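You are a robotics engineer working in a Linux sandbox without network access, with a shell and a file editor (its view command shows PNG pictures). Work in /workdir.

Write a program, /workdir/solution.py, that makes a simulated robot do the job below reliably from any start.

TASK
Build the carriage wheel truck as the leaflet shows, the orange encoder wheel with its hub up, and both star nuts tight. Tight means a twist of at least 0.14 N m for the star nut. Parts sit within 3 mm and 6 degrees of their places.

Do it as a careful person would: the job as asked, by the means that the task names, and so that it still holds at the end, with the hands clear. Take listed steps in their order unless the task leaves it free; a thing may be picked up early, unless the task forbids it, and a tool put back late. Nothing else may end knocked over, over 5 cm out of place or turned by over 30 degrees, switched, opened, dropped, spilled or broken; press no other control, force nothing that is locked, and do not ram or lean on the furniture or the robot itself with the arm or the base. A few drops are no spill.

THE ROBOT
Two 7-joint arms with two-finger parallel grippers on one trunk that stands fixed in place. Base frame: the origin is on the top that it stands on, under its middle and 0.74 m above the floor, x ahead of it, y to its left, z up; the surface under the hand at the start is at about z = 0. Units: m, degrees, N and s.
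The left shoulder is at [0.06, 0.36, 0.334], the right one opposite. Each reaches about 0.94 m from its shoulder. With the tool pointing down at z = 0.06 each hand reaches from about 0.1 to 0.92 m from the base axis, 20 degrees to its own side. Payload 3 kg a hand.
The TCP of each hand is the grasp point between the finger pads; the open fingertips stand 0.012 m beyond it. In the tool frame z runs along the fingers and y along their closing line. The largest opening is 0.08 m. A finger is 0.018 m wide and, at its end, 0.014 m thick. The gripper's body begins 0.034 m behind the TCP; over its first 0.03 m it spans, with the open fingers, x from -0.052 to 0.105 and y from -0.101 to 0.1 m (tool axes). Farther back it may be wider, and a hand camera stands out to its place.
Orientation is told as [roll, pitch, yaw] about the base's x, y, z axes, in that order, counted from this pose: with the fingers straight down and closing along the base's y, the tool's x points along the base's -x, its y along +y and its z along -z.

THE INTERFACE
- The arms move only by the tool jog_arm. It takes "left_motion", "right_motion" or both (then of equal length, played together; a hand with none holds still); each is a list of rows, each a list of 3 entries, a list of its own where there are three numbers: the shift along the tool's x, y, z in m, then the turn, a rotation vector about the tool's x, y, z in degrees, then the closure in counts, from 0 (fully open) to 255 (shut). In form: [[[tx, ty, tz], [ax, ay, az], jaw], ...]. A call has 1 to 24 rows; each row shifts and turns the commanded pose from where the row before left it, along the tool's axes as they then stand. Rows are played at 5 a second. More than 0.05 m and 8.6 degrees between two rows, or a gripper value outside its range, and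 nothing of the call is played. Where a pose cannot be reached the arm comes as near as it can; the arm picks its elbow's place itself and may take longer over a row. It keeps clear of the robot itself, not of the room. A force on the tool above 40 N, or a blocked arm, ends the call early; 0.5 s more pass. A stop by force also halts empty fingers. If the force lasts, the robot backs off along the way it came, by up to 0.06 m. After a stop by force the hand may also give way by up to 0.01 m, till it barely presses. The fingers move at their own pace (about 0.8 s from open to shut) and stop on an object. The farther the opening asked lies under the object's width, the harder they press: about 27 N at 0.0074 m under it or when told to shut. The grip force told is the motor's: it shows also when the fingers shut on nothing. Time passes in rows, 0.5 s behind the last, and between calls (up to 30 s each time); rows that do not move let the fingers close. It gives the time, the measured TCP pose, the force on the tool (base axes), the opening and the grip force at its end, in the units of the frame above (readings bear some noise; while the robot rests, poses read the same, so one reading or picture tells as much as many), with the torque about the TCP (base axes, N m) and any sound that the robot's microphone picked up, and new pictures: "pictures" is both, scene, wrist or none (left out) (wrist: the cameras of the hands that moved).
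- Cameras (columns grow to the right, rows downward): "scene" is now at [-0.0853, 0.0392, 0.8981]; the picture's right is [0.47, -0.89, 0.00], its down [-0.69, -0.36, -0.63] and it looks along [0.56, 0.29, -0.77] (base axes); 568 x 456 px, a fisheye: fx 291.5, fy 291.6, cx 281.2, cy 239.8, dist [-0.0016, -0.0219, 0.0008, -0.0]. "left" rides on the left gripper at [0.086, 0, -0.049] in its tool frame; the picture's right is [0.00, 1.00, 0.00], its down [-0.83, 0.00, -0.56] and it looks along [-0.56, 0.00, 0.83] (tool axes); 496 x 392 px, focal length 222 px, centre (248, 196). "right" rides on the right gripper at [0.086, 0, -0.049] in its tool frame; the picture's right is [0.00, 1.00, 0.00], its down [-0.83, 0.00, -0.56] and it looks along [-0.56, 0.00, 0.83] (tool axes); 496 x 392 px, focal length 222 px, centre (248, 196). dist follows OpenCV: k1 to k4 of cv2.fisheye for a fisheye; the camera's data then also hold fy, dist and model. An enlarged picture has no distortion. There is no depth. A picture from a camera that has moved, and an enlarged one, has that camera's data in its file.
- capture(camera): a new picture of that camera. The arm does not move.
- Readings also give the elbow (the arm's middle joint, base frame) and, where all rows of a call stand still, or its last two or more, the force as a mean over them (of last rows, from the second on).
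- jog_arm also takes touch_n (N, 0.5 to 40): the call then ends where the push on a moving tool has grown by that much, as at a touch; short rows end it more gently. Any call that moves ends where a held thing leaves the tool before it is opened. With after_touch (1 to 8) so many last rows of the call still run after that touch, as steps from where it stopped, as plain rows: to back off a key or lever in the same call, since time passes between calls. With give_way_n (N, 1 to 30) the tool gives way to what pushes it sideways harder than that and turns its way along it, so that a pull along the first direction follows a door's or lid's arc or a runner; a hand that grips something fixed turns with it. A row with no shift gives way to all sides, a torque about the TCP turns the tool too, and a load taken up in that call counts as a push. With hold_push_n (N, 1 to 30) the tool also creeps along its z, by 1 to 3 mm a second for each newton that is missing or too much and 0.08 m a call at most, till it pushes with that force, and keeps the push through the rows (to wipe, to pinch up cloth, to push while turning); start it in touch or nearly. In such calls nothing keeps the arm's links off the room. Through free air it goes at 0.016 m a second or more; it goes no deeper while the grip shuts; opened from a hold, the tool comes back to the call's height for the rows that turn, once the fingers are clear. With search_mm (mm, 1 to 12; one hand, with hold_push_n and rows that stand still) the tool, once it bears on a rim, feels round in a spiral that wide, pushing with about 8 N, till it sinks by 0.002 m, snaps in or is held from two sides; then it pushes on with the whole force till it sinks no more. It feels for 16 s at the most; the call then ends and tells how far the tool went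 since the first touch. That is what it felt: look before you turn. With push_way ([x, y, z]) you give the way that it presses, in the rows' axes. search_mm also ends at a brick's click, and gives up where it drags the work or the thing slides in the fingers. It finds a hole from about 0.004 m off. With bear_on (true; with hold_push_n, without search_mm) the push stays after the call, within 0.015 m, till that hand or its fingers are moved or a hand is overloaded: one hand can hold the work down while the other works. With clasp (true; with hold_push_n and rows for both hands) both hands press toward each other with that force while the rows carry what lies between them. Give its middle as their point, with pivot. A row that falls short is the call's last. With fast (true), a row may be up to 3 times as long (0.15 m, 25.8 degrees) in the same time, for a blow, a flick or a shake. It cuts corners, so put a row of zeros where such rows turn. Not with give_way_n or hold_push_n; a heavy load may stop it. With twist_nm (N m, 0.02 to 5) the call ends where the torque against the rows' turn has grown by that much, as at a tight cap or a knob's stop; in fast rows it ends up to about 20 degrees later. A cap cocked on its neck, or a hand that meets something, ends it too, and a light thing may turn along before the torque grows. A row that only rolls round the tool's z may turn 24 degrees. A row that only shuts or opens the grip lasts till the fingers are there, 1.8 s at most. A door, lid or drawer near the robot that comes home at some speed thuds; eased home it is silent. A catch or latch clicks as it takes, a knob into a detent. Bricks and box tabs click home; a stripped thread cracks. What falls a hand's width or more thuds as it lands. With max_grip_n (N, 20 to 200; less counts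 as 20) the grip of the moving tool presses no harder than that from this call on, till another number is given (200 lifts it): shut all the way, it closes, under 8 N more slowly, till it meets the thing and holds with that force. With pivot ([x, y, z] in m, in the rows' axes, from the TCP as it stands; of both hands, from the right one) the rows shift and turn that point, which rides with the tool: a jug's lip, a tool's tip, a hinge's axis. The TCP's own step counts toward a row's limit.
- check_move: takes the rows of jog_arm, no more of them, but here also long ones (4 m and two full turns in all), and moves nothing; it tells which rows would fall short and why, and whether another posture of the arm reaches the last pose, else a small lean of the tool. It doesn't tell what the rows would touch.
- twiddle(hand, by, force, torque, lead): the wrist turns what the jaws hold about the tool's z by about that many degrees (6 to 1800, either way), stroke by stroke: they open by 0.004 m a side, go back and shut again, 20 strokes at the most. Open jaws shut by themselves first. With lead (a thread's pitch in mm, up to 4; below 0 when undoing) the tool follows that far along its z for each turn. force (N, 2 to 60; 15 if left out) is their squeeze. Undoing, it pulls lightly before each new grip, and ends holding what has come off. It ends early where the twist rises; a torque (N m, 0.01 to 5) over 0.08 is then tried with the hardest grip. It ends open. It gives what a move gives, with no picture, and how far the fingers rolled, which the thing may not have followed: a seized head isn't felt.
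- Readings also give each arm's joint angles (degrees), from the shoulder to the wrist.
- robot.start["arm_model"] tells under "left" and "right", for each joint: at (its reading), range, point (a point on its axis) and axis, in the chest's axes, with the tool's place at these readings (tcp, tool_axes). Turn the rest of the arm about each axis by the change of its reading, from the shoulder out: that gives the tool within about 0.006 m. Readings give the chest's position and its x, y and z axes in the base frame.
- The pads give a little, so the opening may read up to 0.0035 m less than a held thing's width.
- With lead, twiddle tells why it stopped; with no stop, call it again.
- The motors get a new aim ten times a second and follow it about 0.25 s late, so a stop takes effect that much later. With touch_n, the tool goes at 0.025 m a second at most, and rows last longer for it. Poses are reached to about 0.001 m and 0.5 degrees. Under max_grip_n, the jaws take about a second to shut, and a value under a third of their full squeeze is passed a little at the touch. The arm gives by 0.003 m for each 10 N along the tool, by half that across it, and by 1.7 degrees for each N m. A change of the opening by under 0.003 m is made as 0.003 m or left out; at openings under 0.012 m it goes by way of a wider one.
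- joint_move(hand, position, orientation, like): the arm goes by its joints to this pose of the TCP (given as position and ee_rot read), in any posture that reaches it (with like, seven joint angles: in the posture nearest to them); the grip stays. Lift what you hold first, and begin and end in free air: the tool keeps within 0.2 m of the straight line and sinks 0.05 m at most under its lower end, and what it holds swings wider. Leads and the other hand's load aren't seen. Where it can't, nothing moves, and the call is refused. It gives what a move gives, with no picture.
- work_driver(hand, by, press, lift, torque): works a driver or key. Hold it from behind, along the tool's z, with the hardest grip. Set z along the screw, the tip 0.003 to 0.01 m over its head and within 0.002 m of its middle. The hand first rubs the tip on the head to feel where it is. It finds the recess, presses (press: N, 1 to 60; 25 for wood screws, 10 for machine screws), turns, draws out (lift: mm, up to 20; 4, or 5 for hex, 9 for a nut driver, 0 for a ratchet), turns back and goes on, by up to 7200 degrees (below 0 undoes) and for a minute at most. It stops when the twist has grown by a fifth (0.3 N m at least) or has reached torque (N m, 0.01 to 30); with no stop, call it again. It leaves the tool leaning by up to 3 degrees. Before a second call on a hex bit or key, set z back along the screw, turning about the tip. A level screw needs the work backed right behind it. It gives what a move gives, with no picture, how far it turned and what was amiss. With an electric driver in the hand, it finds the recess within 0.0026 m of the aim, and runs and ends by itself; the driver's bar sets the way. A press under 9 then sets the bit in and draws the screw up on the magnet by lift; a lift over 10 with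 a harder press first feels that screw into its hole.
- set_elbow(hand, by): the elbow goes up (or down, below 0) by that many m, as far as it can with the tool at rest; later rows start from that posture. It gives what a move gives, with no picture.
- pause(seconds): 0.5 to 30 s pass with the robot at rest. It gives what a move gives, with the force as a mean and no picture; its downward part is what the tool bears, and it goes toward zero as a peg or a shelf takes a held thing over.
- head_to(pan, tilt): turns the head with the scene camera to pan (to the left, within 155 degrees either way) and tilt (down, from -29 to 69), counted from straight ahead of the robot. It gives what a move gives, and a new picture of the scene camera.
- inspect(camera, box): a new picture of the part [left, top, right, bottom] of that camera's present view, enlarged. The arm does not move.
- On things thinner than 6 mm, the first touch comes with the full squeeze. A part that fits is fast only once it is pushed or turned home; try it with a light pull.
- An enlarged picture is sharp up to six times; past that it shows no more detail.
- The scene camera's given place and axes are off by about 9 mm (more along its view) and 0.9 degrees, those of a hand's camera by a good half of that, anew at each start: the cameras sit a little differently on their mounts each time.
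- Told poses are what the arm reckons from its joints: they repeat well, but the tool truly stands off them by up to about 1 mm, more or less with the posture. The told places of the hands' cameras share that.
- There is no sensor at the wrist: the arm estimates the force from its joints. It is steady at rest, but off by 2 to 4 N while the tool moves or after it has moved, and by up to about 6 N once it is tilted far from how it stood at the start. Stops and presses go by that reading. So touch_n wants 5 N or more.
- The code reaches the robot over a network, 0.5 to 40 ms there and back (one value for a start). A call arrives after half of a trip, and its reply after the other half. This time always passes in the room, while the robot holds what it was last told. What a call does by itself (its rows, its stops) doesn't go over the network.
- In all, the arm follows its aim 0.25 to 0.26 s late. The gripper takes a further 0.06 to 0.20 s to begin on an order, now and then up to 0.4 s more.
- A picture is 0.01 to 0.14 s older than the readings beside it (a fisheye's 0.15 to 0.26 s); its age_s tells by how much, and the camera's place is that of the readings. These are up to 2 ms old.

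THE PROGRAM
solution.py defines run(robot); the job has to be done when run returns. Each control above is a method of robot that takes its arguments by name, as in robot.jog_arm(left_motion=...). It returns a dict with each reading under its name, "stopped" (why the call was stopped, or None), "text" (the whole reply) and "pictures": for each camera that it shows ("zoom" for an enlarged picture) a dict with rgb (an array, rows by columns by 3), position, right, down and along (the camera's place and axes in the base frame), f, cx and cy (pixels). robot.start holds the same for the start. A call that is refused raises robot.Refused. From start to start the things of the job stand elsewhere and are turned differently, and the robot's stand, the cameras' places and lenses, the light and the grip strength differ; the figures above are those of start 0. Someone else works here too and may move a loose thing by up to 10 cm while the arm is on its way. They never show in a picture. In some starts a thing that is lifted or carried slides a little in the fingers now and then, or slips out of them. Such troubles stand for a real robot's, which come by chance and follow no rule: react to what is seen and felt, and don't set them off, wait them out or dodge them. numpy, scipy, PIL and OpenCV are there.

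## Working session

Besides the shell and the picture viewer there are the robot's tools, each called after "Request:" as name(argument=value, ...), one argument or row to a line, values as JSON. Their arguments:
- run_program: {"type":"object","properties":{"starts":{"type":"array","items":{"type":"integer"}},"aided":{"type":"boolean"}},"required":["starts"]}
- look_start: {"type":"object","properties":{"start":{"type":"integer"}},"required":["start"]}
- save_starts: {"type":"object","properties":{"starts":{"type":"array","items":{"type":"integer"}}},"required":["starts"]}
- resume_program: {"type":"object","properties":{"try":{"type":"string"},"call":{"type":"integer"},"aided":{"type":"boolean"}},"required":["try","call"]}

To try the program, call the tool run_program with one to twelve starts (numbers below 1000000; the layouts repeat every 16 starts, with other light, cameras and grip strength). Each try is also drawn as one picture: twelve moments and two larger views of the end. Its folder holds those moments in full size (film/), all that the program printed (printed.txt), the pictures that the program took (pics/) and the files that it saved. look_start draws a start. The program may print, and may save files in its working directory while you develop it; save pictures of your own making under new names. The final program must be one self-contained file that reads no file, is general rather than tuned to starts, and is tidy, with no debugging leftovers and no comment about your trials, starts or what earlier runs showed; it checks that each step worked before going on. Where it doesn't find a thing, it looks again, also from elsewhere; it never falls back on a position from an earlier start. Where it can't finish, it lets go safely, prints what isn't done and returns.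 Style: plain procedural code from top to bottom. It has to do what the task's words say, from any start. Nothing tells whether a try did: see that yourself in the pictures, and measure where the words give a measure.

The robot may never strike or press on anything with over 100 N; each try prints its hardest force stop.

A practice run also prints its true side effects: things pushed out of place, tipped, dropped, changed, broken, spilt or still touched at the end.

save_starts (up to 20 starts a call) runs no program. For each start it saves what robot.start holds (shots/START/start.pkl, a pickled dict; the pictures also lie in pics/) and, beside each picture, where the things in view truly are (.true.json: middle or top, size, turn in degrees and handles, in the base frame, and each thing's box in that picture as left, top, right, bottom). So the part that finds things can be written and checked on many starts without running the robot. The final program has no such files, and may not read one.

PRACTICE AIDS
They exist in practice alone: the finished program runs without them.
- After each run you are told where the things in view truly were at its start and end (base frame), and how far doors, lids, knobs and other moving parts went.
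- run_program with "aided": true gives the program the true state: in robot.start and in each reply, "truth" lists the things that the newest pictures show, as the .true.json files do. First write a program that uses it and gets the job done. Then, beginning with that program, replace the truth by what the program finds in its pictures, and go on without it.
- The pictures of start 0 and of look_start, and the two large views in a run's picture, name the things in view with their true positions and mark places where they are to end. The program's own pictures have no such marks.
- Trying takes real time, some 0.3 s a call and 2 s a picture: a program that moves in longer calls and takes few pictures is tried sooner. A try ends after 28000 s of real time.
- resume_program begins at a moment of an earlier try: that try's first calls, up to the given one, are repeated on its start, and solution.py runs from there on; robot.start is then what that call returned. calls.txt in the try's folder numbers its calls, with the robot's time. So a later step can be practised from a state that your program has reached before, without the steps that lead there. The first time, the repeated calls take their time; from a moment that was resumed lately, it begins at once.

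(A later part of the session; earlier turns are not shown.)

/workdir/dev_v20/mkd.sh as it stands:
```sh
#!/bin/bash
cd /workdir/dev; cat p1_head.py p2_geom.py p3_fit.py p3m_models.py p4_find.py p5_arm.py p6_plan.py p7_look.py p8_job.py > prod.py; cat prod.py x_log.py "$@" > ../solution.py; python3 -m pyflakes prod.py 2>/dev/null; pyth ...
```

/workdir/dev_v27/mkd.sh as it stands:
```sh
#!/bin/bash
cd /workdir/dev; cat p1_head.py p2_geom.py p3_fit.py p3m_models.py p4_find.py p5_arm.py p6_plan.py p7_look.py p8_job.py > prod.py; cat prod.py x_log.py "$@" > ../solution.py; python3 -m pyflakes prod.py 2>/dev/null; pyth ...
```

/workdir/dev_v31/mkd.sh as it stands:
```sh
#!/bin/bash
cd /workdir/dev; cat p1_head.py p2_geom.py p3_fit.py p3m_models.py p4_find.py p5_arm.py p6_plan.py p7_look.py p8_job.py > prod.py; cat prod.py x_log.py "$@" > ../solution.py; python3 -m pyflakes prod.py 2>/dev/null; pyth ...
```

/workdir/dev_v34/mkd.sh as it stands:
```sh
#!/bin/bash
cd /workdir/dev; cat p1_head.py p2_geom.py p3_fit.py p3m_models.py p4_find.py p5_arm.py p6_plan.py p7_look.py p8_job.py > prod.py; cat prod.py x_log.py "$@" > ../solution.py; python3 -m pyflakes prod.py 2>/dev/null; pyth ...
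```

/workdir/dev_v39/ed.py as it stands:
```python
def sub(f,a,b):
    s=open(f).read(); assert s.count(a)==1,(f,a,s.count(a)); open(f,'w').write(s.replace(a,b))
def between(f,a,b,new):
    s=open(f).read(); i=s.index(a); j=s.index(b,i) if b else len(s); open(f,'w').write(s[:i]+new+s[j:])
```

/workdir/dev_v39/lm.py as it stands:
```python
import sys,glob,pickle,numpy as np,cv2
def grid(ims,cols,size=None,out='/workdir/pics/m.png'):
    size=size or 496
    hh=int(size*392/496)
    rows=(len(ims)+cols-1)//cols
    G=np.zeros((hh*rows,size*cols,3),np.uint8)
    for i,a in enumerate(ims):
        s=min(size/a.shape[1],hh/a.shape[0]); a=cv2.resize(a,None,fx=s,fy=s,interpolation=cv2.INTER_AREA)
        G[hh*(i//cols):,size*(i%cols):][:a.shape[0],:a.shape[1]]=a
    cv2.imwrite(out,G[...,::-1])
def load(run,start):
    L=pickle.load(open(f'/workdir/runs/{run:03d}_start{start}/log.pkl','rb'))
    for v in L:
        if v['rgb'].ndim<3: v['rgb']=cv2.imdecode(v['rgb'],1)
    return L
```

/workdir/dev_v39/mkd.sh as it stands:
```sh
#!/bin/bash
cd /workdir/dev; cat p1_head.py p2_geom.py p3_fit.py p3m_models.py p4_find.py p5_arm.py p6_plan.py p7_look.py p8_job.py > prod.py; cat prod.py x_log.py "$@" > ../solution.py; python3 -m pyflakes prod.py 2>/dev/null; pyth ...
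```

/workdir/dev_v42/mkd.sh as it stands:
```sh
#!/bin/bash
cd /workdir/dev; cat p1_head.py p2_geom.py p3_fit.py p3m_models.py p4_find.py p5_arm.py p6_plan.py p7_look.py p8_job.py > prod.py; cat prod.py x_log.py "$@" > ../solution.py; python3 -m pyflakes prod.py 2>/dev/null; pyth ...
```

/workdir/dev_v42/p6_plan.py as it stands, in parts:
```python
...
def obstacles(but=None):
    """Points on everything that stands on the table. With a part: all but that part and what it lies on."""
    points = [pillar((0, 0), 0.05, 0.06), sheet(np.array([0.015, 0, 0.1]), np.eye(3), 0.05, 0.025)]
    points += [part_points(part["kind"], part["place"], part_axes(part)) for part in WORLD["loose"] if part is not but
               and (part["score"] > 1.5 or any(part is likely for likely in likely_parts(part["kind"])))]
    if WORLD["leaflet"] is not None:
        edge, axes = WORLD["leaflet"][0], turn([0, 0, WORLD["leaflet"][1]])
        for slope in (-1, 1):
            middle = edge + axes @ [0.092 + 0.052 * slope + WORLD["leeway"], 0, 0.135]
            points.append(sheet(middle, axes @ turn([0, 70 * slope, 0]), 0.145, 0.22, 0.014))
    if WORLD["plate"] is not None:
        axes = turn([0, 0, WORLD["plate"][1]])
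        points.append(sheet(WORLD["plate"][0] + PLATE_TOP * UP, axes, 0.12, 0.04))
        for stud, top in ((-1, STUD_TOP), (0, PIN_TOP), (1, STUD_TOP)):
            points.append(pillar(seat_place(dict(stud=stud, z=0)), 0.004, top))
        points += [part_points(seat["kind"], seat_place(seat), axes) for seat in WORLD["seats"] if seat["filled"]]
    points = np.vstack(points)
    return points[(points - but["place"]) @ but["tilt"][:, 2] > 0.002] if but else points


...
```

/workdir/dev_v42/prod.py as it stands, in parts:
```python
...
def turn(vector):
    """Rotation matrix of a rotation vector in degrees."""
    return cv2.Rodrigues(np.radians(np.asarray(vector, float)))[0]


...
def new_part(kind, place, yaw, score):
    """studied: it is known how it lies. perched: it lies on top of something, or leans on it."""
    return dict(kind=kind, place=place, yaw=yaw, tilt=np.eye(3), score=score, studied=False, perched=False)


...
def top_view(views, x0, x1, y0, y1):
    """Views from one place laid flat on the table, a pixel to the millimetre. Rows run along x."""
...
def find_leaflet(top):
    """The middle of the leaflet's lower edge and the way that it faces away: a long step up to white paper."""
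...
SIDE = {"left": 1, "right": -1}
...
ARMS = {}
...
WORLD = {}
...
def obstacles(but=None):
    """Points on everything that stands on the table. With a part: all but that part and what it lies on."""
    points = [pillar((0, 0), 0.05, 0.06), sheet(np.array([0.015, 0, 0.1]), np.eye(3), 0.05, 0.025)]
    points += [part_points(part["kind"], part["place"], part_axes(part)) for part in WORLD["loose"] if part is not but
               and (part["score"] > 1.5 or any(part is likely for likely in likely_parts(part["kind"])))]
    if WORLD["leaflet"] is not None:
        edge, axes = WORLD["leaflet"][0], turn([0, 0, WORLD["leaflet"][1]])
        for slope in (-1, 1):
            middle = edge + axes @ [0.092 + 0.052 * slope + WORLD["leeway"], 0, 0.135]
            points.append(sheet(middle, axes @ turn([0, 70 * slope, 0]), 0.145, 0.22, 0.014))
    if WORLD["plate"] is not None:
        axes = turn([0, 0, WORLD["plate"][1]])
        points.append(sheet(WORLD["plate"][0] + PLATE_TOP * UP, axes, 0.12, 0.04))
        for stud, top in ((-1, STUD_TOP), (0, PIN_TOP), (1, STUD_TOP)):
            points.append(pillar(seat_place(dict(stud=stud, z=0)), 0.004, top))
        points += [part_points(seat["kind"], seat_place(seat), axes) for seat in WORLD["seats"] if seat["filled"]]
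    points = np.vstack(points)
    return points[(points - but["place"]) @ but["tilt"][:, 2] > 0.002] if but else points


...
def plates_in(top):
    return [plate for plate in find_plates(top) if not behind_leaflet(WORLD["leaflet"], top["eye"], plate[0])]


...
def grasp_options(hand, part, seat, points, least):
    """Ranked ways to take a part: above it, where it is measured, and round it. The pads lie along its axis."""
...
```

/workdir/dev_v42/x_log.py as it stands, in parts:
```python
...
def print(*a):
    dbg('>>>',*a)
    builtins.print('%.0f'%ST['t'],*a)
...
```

View /workdir/pics/m.png

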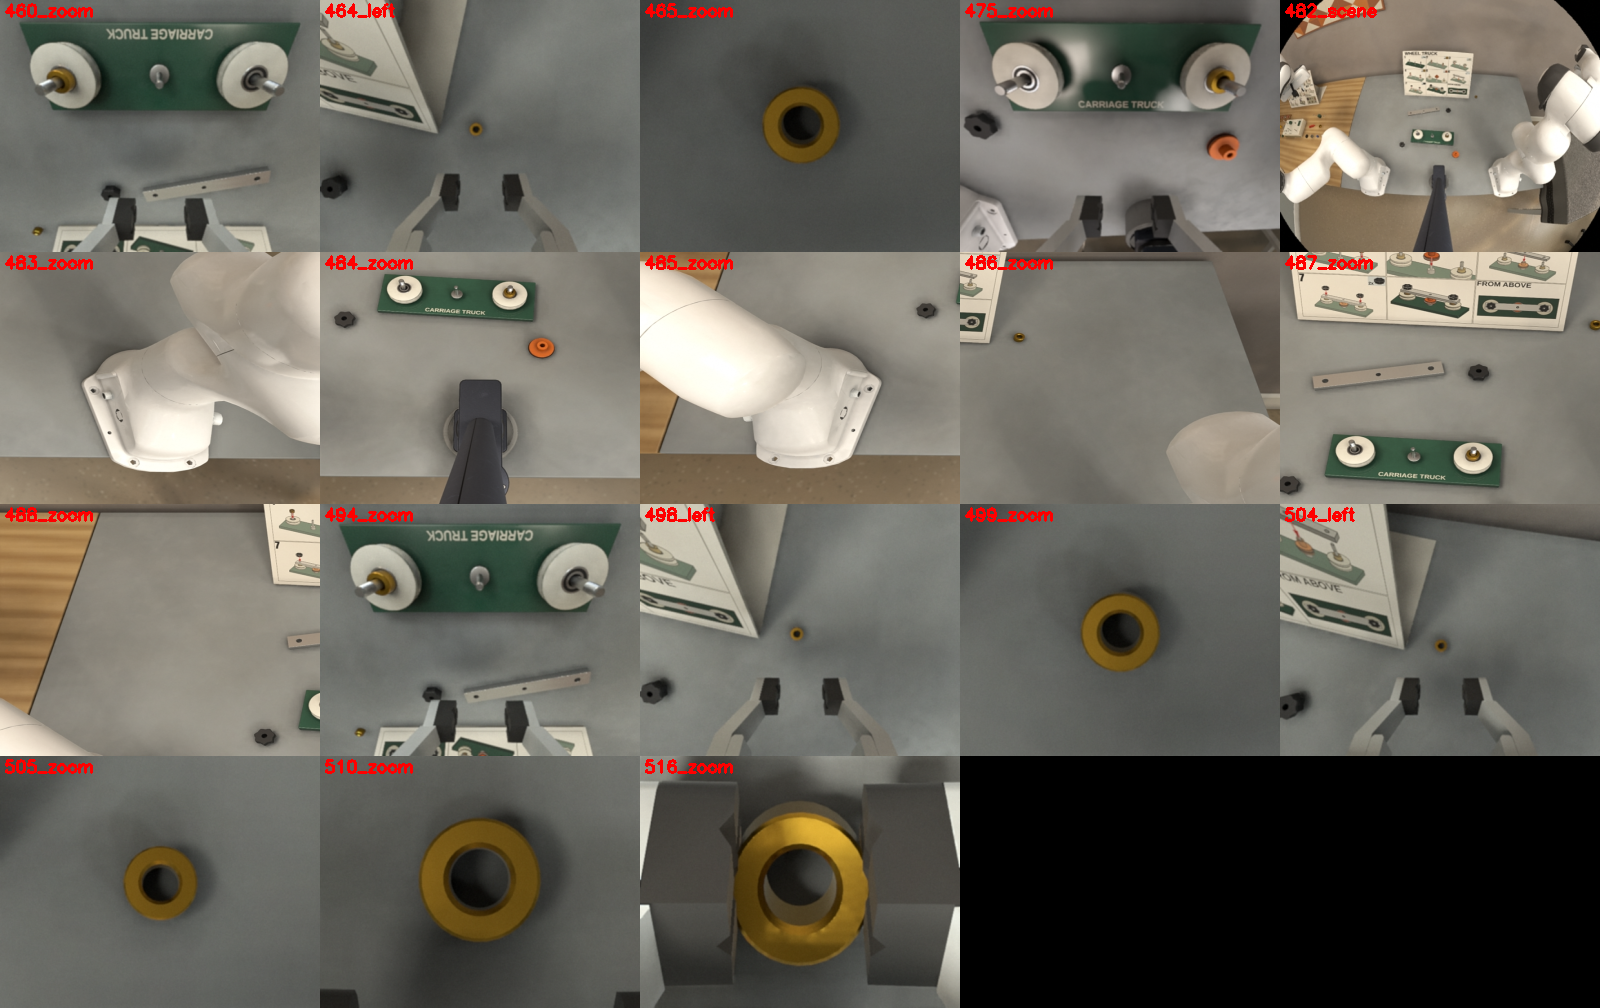

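```bash
cd /workdir/dev; export OMP_NUM_THREADS=1; cat > t_leaf.py <<'E'
import json,re
exec(open('prod.py').read())
from lm import *
np.set_printoptions(suppress=True,precision=1,linewidth=200)
TRUE={5:(0.615,-0.153,-79),8:(0.624,0.08,-84),10:(0.66,0.209,-92),11:(0.648,0.014,-94),13:(0.64,-0.038,-90),14:(0.639,0.105,-96),15:(0.609,0.081,-94),1:(0.647,-0.066,-89),3:(0.646,0.099,-93),4:(0.555,-0.04,-94),6:(0.649,-0.022,-85),9:(0.614,-0.065,-75),12:(0.645,0.145,-92),2:(0.626,0.059,-87)}
def tops(d):
    for f in sorted(glob.glob(d+'/pics/*_scene.png'),key=lambda f:int(f.split('/')[-1].split('_')[0]))[1:]:
        n=int(f.split('/')[-1].split('_')[0]); vs=[]
        for k in range(1,7):
            b=d+'/pics/%03d_zoom'%(n+k); j=json.load(open(b+'.json'))
            vs.append(dict(rgb=cv2.imread(b+'.png')[...,::-1].copy(),f=j['f'],cx=j['cx'],cy=j['cy'],place=np.array(j['position']),axes=np.array([j['right'],j['down'],j['along']]).T))
        yield n,top_view(vs,-0.06,0.68,-0.58,0.58)
if __name__=='__main__':
  for d in sorted(glob.glob('/workdir/runs/05[23]_*')):
    s=int(d.split('start')[1]); t=TRUE[s%16]; ax=turn([0,0,t[2]+90]); edge=np.array([t[0],t[1],0])-0.092*ax[:,0]
    for n,top in tops(d):
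        lf=find_leaflet(top); WORLD['leaflet']=lf; pl=plates_in(top)
        print(s,n,'leaflet err',lf and ((lf[0]-edge)@ax*1000)[:2],lf and lf[1]-t[2]-90,'plate',[p[0][:2]*1000 for p in pl])
        if s!=139: break
E
python3 t_leaf.py
```

```text
120 9 leaflet err [ 9.4 -0.7] 0 plate [array([314., 107.])]
122 9 leaflet err [-14.5   4.9] 0 plate [array([337.9, 103.1])]
123 9 leaflet err [-15.7   8.5] 2 plate [array([253.7,  44.7])]
125 8 leaflet err [0. 6.] 0 plate [array([279.3, -14.8])]
126 9 leaflet err [ 3.5 -4.8] 1 plate [array([212.3,   5. ])]
127 9 leaflet err [-6.6 20.3] 0 plate [array([300.6, 178. ])]
129 9 leaflet err [-27.8  -2.1] 0 plate [array([ 245.2, -104.4])]
131 9 leaflet err [-24.4   1.6] 0 plate [array([166.1, 136.1])]
132 8 leaflet err [-5.7 -7.8] -1 plate [array([300.3, 101.8])]
133 8 leaflet err [-10.  -30.7] 1 plate [array([239.9, -71.3])]
134 9 leaflet err [14.2 -2.5] 0 plate [array([323.1, -71. ])]
136 8 leaflet err [-27.7  12.8] 1 plate [array([286.3, 105.1])]
137 9 leaflet err [-27.3   0.7] -1 plate [array([280. , -57.6])]
138 9 leaflet err [-14.5   2.9] 0 plate [array([338.4, 102.6])]
139 8 leaflet err [-0.2 -7.5] 0 plate [array([263. ,  33.6])]
139 423 leaflet err [-0.2 -7.5] 0 plate [array([263. ,  33.7])]
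139 448 leaflet err [-0.2 -7.5] 0 plate [array([262.9,  33.6])]
139 482 leaflet err [-0.2 -7.5] 0 plate [array([263. ,  33.5])]
140 9 leaflet err [-31.   -0.2] -1 plate [array([324.1, 177.2])]
141 9 leaflet err [-20.   6.] 0 plate [array([260.6, -17.2])]
142 9 leaflet err [-0.7  5.1] 1 plate [array([206.2,  13.6])]
143 9 leaflet err [-18.6   4.3] 0 plate [array([292. , 165.7])]
145 9 leaflet err [ -9.8 -14.1] 0 plate [array([ 256.3, -112.9])]
146 9 leaflet err [-30.7   3.6] 0 plate [array([262.8,  10.5])]
147 9 leaflet err [-30.4  -4.1] -1 plate [array([158.4, 137.4])]
148 9 leaflet err [-39.4  12.8] -1 plate [array([273.3, 115.6])]
149 8 leaflet err [-24.4  -9. ] 1 plate [array([230.1, -60.6])]
```

```bash
cd /workdir/dev; export OMP_NUM_THREADS=1; cat > t_leaf2.py <<'E'
import sys
src=open('prod.py').read()
if sys.argv[1]=='new': src=src.replace("0.145, 0.22, 0.014","0.145, 0.22 - WORLD['leeway'], 0.014")
exec(src)
for hand in SIDE: ARMS[hand]=dict(shunned=np.zeros((0,5)))
seats=[dict(kind='spacer',stud=1,z=0.042,filled=False)]
WORLD.update(plate=(np.array([0.258,0.038,0]),86.0),seats=seats,loose=[],leeway=0)
ax=turn([0,0,-4]); edge=np.array([0.648,0.014,0])-0.092*ax[:,0]
part=new_part('spacer',np.array([0.553,-0.241,0]),0,3)
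for dx in (-0.016,-0.011,-0.005):
  row=[]
  for dy in (-0.012,-0.006,-0.003,0,0.006):
    WORLD['leaflet']=(edge+ax@[dx,dy,0],-4); n=[]
    for lw in (0,0.005,0.01,0.015,0.02):
        WORLD['leeway']=lw; n.append(sum(len(grasp_options(h,part,seats[0],obstacles(but=part),0.002)) for h in ARMS))
    row.append(n)
  print(sys.argv[1],dx,row)
E
(python3 t_leaf2.py old > /tmp/o1 & python3 t_leaf2.py new > /tmp/o2; wait); cat /tmp/o1 /tmp/o2
```

```text
old -0.016 [[0, 0, 0, 1, 3], [0, 1, 1, 3, 4], [1, 2, 1, 3, 5], [3, 4, 5, 6, 10], [6, 8, 11, 15, 15]]
old -0.011 [[0, 0, 1, 3, 5], [1, 1, 3, 4, 9], [2, 1, 3, 5, 11], [4, 5, 6, 10, 12], [8, 11, 15, 15, 23]]
old -0.005 [[0, 1, 4, 5, 7], [1, 3, 5, 9, 16], [1, 4, 8, 11, 17], [6, 7, 10, 12, 18], [14, 17, 16, 23, 25]]
new -0.016 [[0, 1, 1, 13, 17], [0, 4, 11, 17, 19], [1, 5, 12, 17, 22], [3, 8, 13, 17, 26], [6, 9, 15, 22, 31]]
new -0.011 [[0, 1, 4, 15, 24], [1, 3, 13, 17, 25], [2, 8, 16, 19, 27], [4, 11, 17, 20, 32], [8, 14, 17, 26, 34]]
new -0.005 [[0, 3, 9, 22, 25], [1, 4, 15, 24, 27], [1, 13, 17, 24, 31], [6, 15, 18, 25, 33], [14, 18, 23, 32, 38]]
```

```bash
cd /workdir/dev; export OMP_NUM_THREADS=1; PYTHONPATH=. python3 - <<'E'
from ed import *
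sub('p6_plan.py','''0.145, 0.22, 0.014))''','''0.145, 0.22 - WORLD["leeway"], 0.014))''')
E
python3 - <<'E'
for s in (140,142,143):
    L=[l.split() for l in open(f'/workdir/runs/053_start{s}/calls.txt')]
    out='';t0=0
    for n,t,_,c in L[:640]:
        t=float(t); k={'jog_arm':'J%.1f'%(t-t0),'pause':'p','inspect':'i','capture':'C','check_move':'','head_to':'H'}[c]; t0=t
        if c=='capture': k='\n%s C'%n
        out+=k+(' ' if k else '')
    if s!=143: print(s,out[:6500])
E
```

```text
140 J1.2 J0.7 J3.1 J1.3 J1.9 J3.4 H i i i i i i J7.3 J0.7 p i i i J1.7 p i J0.7 p i J2.7 J2.5 p 
32 C i J1.0 J0.7 p i J2.3 J1.2 p i J0.7 J0.9 J1.8 p i J0.7 p i 
52 C J0.8 p J0.8 p J1.5 p i J2.5 J1.0 J0.9 J2.5 p i i J2.5 J2.4 p 
73 C i J1.0 J0.8 p i J0.8 p J2.3 J1.2 p i J0.8 J0.9 J2.7 p i J0.8 p i 
95 C J0.9 p J0.8 p J1.5 p i J2.6 J1.0 J1.4 J1.6 p i i J2.5 J2.6 p 
116 C i J1.0 J0.8 p i J2.4 J1.5 p i J0.7 J1.0 J1.2 p i J0.9 p i 
136 C J0.7 p J0.8 p J0.7 p J0.7 p J0.7 p J0.7 p J0.7 p J0.7 p J1.5 p i J2.6 J0.9 J1.3 J2.5 p i i J2.1 J3.0 p 
169 C i J1.1 J0.7 p i J2.3 J1.7 p i J0.7 J1.0 J2.8 p i J0.8 p i 
189 C J0.7 p J0.7 p J0.8 p J0.7 p J0.7 p J0.7 p J0.7 p J0.8 p J1.5 p i J2.4 J0.9 J2.3 J1.9 p i i J2.1 J2.2 p 
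222 C i J1.1 J1.8 p i J2.4 J0.9 p i J0.7 J0.9 J1.6 p i J0.8 p i 
242 C J0.7 p J0.7 p J0.7 p J1.5 p i J2.0 J0.9 J1.1 J2.9 p i i J1.7 J3.6 J3.5 J1.5 p i i i J1.2 J2.4 p i J1.8 p 
300 C i J1.0 J0.7 p i J2.4 J0.9 p i J0.8 J1.0 J1.6 p i J4.9 p i 
320 C J0.8 p J0.7 p J1.6 p i J2.0 J0.9 J1.1 J1.5 p i i J3.1 J3.6 J3.5 J0.7 J1.8 p i J4.9 p 
349 C i J0.9 J0.7 p i J0.8 p J2.4 J0.9 p i J0.7 J1.0 J3.3 p i J0.8 p i 
371 C J0.8 p J0.7 p J0.8 p J0.7 p J0.8 p J0.7 p J0.8 p J0.7 p J1.6 p i J1.8 J0.9 J1.7 J1.5 p i i J8.3 J1.5 p 
404 C i J0.8 J0.7 J1.2 J1.6 J0.9 J10.2 J1.2 J1.1 J1.2 J3.1 p 
419 C i J1.0 J0.8 p i J0.8 p J2.3 J1.0 p i J0.7 J0.9 J2.1 p i J0.8 p i 
441 C J0.7 p J0.7 p J0.7 p J0.7 p J0.7 p J0.7 p J0.7 p J0.7 p J0.7 p J1.5 p i J1.4 J1.1 J1.0 J3.2 p i i J1.7 J2.1 p 
476 C i J1.4 J0.8 p i J2.5 J1.0 p i J0.7 J1.4 J2.9 p i J0.9 p i 
496 C J1.5 p J0.8 p J1.4 J1.4 p i J0.9 J0.7 J2.9 J3.0 p i i J1.9 J0.7 p J0.7 p J1.6 p i J1.4 p J4.5 J1.7 J4.1 p i J1.5 p J3.7 J1.3 J4.2 p J0.7 p i J1.4 p J4.5 J1.7 J4.3 p i J1.4 p J4.7 J2.1 J4.1 p i J1.5 p J3.9 J0.9 J4.2 p i J1.5 p J3.9 J1.0 J4.1 p i J1.5 p J4.5 J1.7 J4.1 p i J1.5 p J3.7 J1.0 J4.1 p i J1.5 p J4.5 J2.3 J4.2 p i J1.5 p J3.7 J1.1 J4.2 p i J1.5 p J3.7 J1.0 J4.1 p i J1.7 p J4.5 J1.9 J4.1 p i J1.4 p J3.8 J0.9 J4.1 p i J1.5 p J4.5 J1.7 J4.1 p i J1.5 p J3.8 J0.9 J4.1 p i J1.4 p J3.8 J0.9 J4.1 p i J1.5 p J3.7 J0.9 
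142 J1.4 J0.9 J3.4 J1.1 J1.1 J3.5 H i i i i i i J8.5 J0.7 p i i i J2.7 p i J4.7 J1.7 p 
28 C i J1.0 J0.7 p i J2.3 J0.9 p i J0.7 J1.0 J4.6 p i J4.2 p i 
48 C J0.7 p J0.7 p J1.5 p i J2.6 J0.9 J0.9 J3.7 p i i J3.0 J1.7 p 
69 C i J1.0 J0.8 p i J0.8 p J2.3 J1.1 p i J0.7 J0.9 J2.1 p i J0.7 p i 
91 C J0.8 p J0.7 p J0.7 p J0.7 p J0.7 p J0.8 p J0.7 p J0.7 p J1.5 p i J2.5 J1.0 J0.9 J1.1 p i i J2.7 J2.2 p 
124 C i J1.0 J0.7 p i J0.8 p J0.8 p J0.7 p J0.7 p J0.7 p J0.7 p J2.3 J1.7 p i J0.7 J0.9 J4.1 p i J0.8 p i 
156 C J0.8 p J0.7 p J0.8 p J0.7 p J0.7 p J0.8 p J0.7 p J0.8 p J1.5 p i J2.6 J0.9 J1.1 J3.7 p i i J1.9 J2.1 p 
189 C i J1.1 J0.7 p i J2.4 J1.7 p i J0.7 J0.9 J2.5 p i J6.4 p i 
209 C J0.7 p J0.8 p J0.7 p J0.7 p J0.8 p J0.7 p J0.8 p J0.7 p J1.5 p i J2.5 J1.0 J0.9 J1.3 p i i J2.7 J2.2 p 
242 C i J1.0 J0.7 p i J2.3 J1.2 p i J0.8 J0.9 J5.2 p i J4.1 p i 
262 C J0.8 p J0.7 p J0.8 p J1.5 p i J1.8 J0.9 J0.9 J3.7 p i i J1.9 J3.7 J3.7 J0.7 p i i i J1.2 J2.7 p i J1.8 p 
298 C i J1.0 J0.7 p i J0.8 p J0.8 p J0.7 p J2.3 J1.0 p i J0.8 J0.9 J1.5 p i J0.8 p i 
324 C J0.8 p J0.7 p J1.5 p i J2.0 J0.9 J1.1 J1.2 p i i J2.5 J3.7 J3.6 J0.7 J2.7 p i J2.0 p 
353 C i J0.9 J0.7 p i p J1.7 J1.4 J1.4 p i J1.3 p 
371 C i J1.1 J1.6 p 
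377 C i J0.8 J0.7 p i J2.4 J1.1 p i J0.7 J1.0 J1.8 p i J0.8 p i 
397 C J0.7 p J0.8 p J0.7 p J0.7 p J0.7 p J1.5 p i J1.9 J0.9 J1.2 J2.0 p i i J1.3 J1.9 p 
424 C i J1.8 J0.7 p i J2.4 J0.9 p i J0.8 J0.9 J2.0 p i J0.7 p i 
444 C J0.7 p J0.7 p J0.7 p J0.8 p J0.7 p J0.7 p J0.8 p J0.7 p J1.6 p i J1.4 J0.9 J1.0 J3.1 p i i J1.8 J2.9 p 
477 C i J1.3 J1.5 p i J0.9 p J0.7 p J0.8 p J0.7 p J0.7 p J2.4 J1.6 p i J0.8 J1.0 J2.6 p i J0.8 p i 
507 C J0.7 p J0.8 p J0.7 p J0.8 p J0.7 p J0.7 p J1.7 J1.3 p i J1.4 J0.8 J2.9 J2.9 p i i J1.6 J0.9 p J0.7 p J0.8 p J0.7 p J0.7 p J0.7 p J0.7 p J0.8 p J0.7 p J2.2 p i J1.5 p J3.8 J0.9 J4.1 p i J1.4 p J3.7 J1.0 J4.2 p i J1.5 p J4.5 J1.6 J4.2 p i J1.5 p J3.7 J1.1 J4.2 p i J1.4 p J3.7 J0.9 J4.1 p J0.8 p i J1.5 p J3.7 J0.9 J4.1 p i J1.4 p J3.8 J1.5 J4.1 p i J1.4 p J3.8 J1.5 J4.2 p J0.7 p i J1.5 p J3.7 J1.4 J4.1 p J0.7 p i J1.4 p J3.8 J1.3 J4.1 p i J1.4 p J3.8 J1.4 J4.1 p J0.8 p i 
```

```bash
cd /workdir/dev; python3 - <<'E'
import glob,re,numpy as np
R=[]
for f in sorted(glob.glob('/workdir/runs/0[345]*/dbg.txt')):
    if int(f.split('/')[3][:3])<35: continue
    L=open(f).read().split('\n');ctx=''
    for i,l in enumerate(L):
        if 'put_on' in l or ' pick ' in l or 'tighten' in l or 'slide_bar' in l or 'put_down' in l: ctx=' '.join(l.split()[2:])
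        if '!!' in l and 'force on the tool' in l:
            m=re.search(r"\[([-\d.]+), ([-\d.]+), ([-\d.]+)\]\)\]$",l)
            F=np.array(list(map(float,m.groups())));R.append((np.linalg.norm(F),f.split('/')[3],l.split()[0],ctx,F,'as was asked' in l,'!!' in L[i-1]))
R.sort(key=lambda r:-r[0])
for r in R[:14]: print(r)
print(len(R)); 
import collections
for k in ('nut','bar','wheel','spacer','encoder'):
    x=[r[0] for r in R if k in r[3] and 'put_on' in r[3]]; print(k,len(x),np.percentile(x,[10,50,90,100]).round() if x else '')
E
grep -h -B3 -A2 "lowered" ../runs/052_start12[056]/dbg.txt | grep -A4 -B1 '!!' | cut -c1-200 | head -40
```

```text
(np.float64(13.322912594474229), '037_start89', '349.1', "slide_bar ('bar', '') ('bar', 0)", array([-5. ,  1.1, 12.3]), True, False)
(np.float64(10.91146186356347), '036_start79', '481.6', "put_on left ('nut', -1)", array([  0.1,  -3.6, -10.3]), True, False)
(np.float64(9.72265395866787), '046_start121', '491.1', "put_on right ('nut', -1)", array([ 2.8,  3.8, -8.5]), True, False)
(np.float64(7.767238891652553), '046_start105', '513.8', "put_on right ('nut', -1)", array([-3.4, -3.4,  6.1]), True, False)
(np.float64(5.732364259186605), '035_start70', '522.7', "put_on right ('nut', -1)", array([ 0.6,  2.1, -5.3]), True, False)
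(np.float64(5.080354318352215), '046_start119', '850.9', "put_on left ('nut', 1)", array([-1.8,  3.6,  3.1]), True, False)
(np.float64(4.805205510693585), '052_start123', '481.5', "put_on right ('nut', -1)", array([-1.5,  2.2, -4. ]), True, False)
(np.float64(4.570557952810575), '036_start82', '481.1', "put_on right ('nut', -1)", array([ 0.6, -1.7,  4.2]), True, False)
(np.float64(4.522167621838006), '035_start61', '432.4', "put_on right ('nut', -1)", array([ 0.3, -1. , -4.4]), True, False)
(np.float64(4.475488800120049), '046_start112', '425.6', "put_on right ('nut', -1)", array([ 2.7, -3.5,  0.7]), True, False)
(np.float64(4.3737855457258075), '037_start89', '418.2', "put_on right ('nut', -1)", array([ 0.9,  3.4, -2.6]), True, False)
(np.float64(4.338202392696772), '035_start67', '768.9', 'put_down right', array([-0.9, -2.4,  3.5]), True, False)
(np.float64(4.263801121065568), '036_start82', '344.3', "put_on left ('spacer', 1)", array([0.4, 3.1, 2.9]), True, False)
(np.float64(4.216633728461603), '035_start60', '817.7', "put_on left ('nut', 1)", array([-2. ,  1.7,  3.3]), True, False)
229
nut 124 [ 1.  2.  4. 11.]
bar 8 [0. 2. 3. 3.]
wheel 9 [1. 1. 2. 3.]
spacer 39 [1. 2. 3. 4.]
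encoder 6 [1. 2. 3. 4.]
 164.8 #192       aim [-0.29  0.25  0.  ]
 166.2 #193         !!  ['stopped in row 5 (left hand): the force on the tool changed by as much as was asked'] [('[299.6 21.4 87.8 y-84.5 l-1.1]', 0.05, [-0.4, -0.9, -0.5])]
 167.3 #194       lowered [299.4 21.4 82.6 y-84.5 l-1.1] to 82.7
 168.3 #196       held True [-0.61 -0.01 13.43] lean -1.1 skew 0.01 w 0.05 v36 sh 0.85
 170.7 #197       lowered [299.5 21.3 46.5 y-84.5 l-1.1] to 47.0
 170.7 #197     let_go left
--
 350.6 #432       aim [ 0.05  0.63 -0.01]
 352.1 #433         !!  ['stopped in row 5 (right hand): the force on the tool changed by as much as was asked'] [('[300.2 101.7 83.1 y92.5 l-0.2]', 0.0143, [0.0, -0.9, -0.2])]
 353.3 #434         !!  ['stopped in row 3 (right hand): the force on the tool changed by as much as was asked'] [('[300.3 101.6 83.0 y92.5 l-0.2]', 0.0143, [0.4, -0.7, 1.1])]
 353.3 #434       lowered [300.3 101.6 83.0 y92.5 l-0.2] to 77.2
 354.3 #436       held True [ 0.55  0.04 24.37] lean -0.2 skew -0.00 w 0.0143 v82 sh 0.86
 356.5 #439       held True [ 0.52  0.03 24.46] lean -0.4 skew -0.00 w 0.0143 v83 sh 0.95
 358.3 #442       held True [ 0.54  0.03 24.46] lean -0.4 skew -0.00 w 0.0143 v84 sh 0.95
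--
 147.8 #166       aim [-0.37  0.12  0.05]
 149.1 #167         !!  ['stopped in row 4 (right hand): the force on the tool changed by as much as was asked'] [('[273.1 -101.4 88.6 y80.4 l-0.8]', 0.0513, [0.8, 0.2, -1.1])]
 150.2 #168       lowered [273.2 -101.4 83.2 y80.4 l-0.8] to 83.2
 151.2 #170       held True [ 1.42 -0.04 13.71] lean -1.6 skew 0.00 w 0.0513 v32 sh 0.92
 153.8 #171       lowered [273.0 -101.8 46.6 y80.5 l-0.8] to 47.0
 153.8 #171     let_go right
--
 425.8 #503       aim [-0.73  0.4  -0.02]
 427.5 #504         !!  ['stopped in row 5 (right hand): the force on the tool changed by as much as was asked'] [('[272.2 -103.3 88.8 y95.4 l15.2]', 0.0308, [0.2, 1.5, -2.3])]
 427.5 #504       lowered [272.2 -103.3 88.8 y95.4 l15.2] to 87.8
 428.5 #506       held True [-5.26  0.08 17.8 ] lean 15.2 skew 11.84 w 0.0308 v97 sh 0.91
 428.5 #506     let_go right
--
--
 696.0 #687       aim [-0.01 -0.27  0.03]
 697.8 #688         !!  ['stopped in row 5 (right hand): the force on the tool changed by as much as was asked'] [('[267.2 57.7 86.6 y93.5 l0.3]', 0.0311, [0.9, 1.0, 0.6])]
 697.8 #688       lowered [267.2 57.7 86.6 y93.5 l0.3] to 85.8
 698.8 #690       held True [ 0.64  0.   16.42] lean 0.3 skew -56.94 w 0.0311 v127 sh 0.84
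 698.8 #690     let_go right
--
--
 426.1 #472       aim [0.05 0.09 0.09]
 427.9 #473         !!  ['stopped in row 5 (left hand): the force on the tool changed by as much as was asked'] [('[124.8 -12.5 87.5 y-155.2 l0.2]', 0.0304, [-0.4, -1.7, 2.4])]
 428.9 #474         !!  ['stopped in row 1 (left hand): the force on the tool changed by as much as was asked'] [('[124.8 -12.5 87.5 y-155.2 l0.2]', 0.0304, [-0.2, -1.0, 2.9])]
 428.9 #474       lowered [124.8 -12.5 87.5 y-155.2 l0.2] to 86.4
```

```bash
cd /workdir/dev; mkdir -p ../dev_v42/final; cp ../solution.py ../dev_v42/final/solution_053.py; ./mkd.sh
```

```text
1880 prod.py
```

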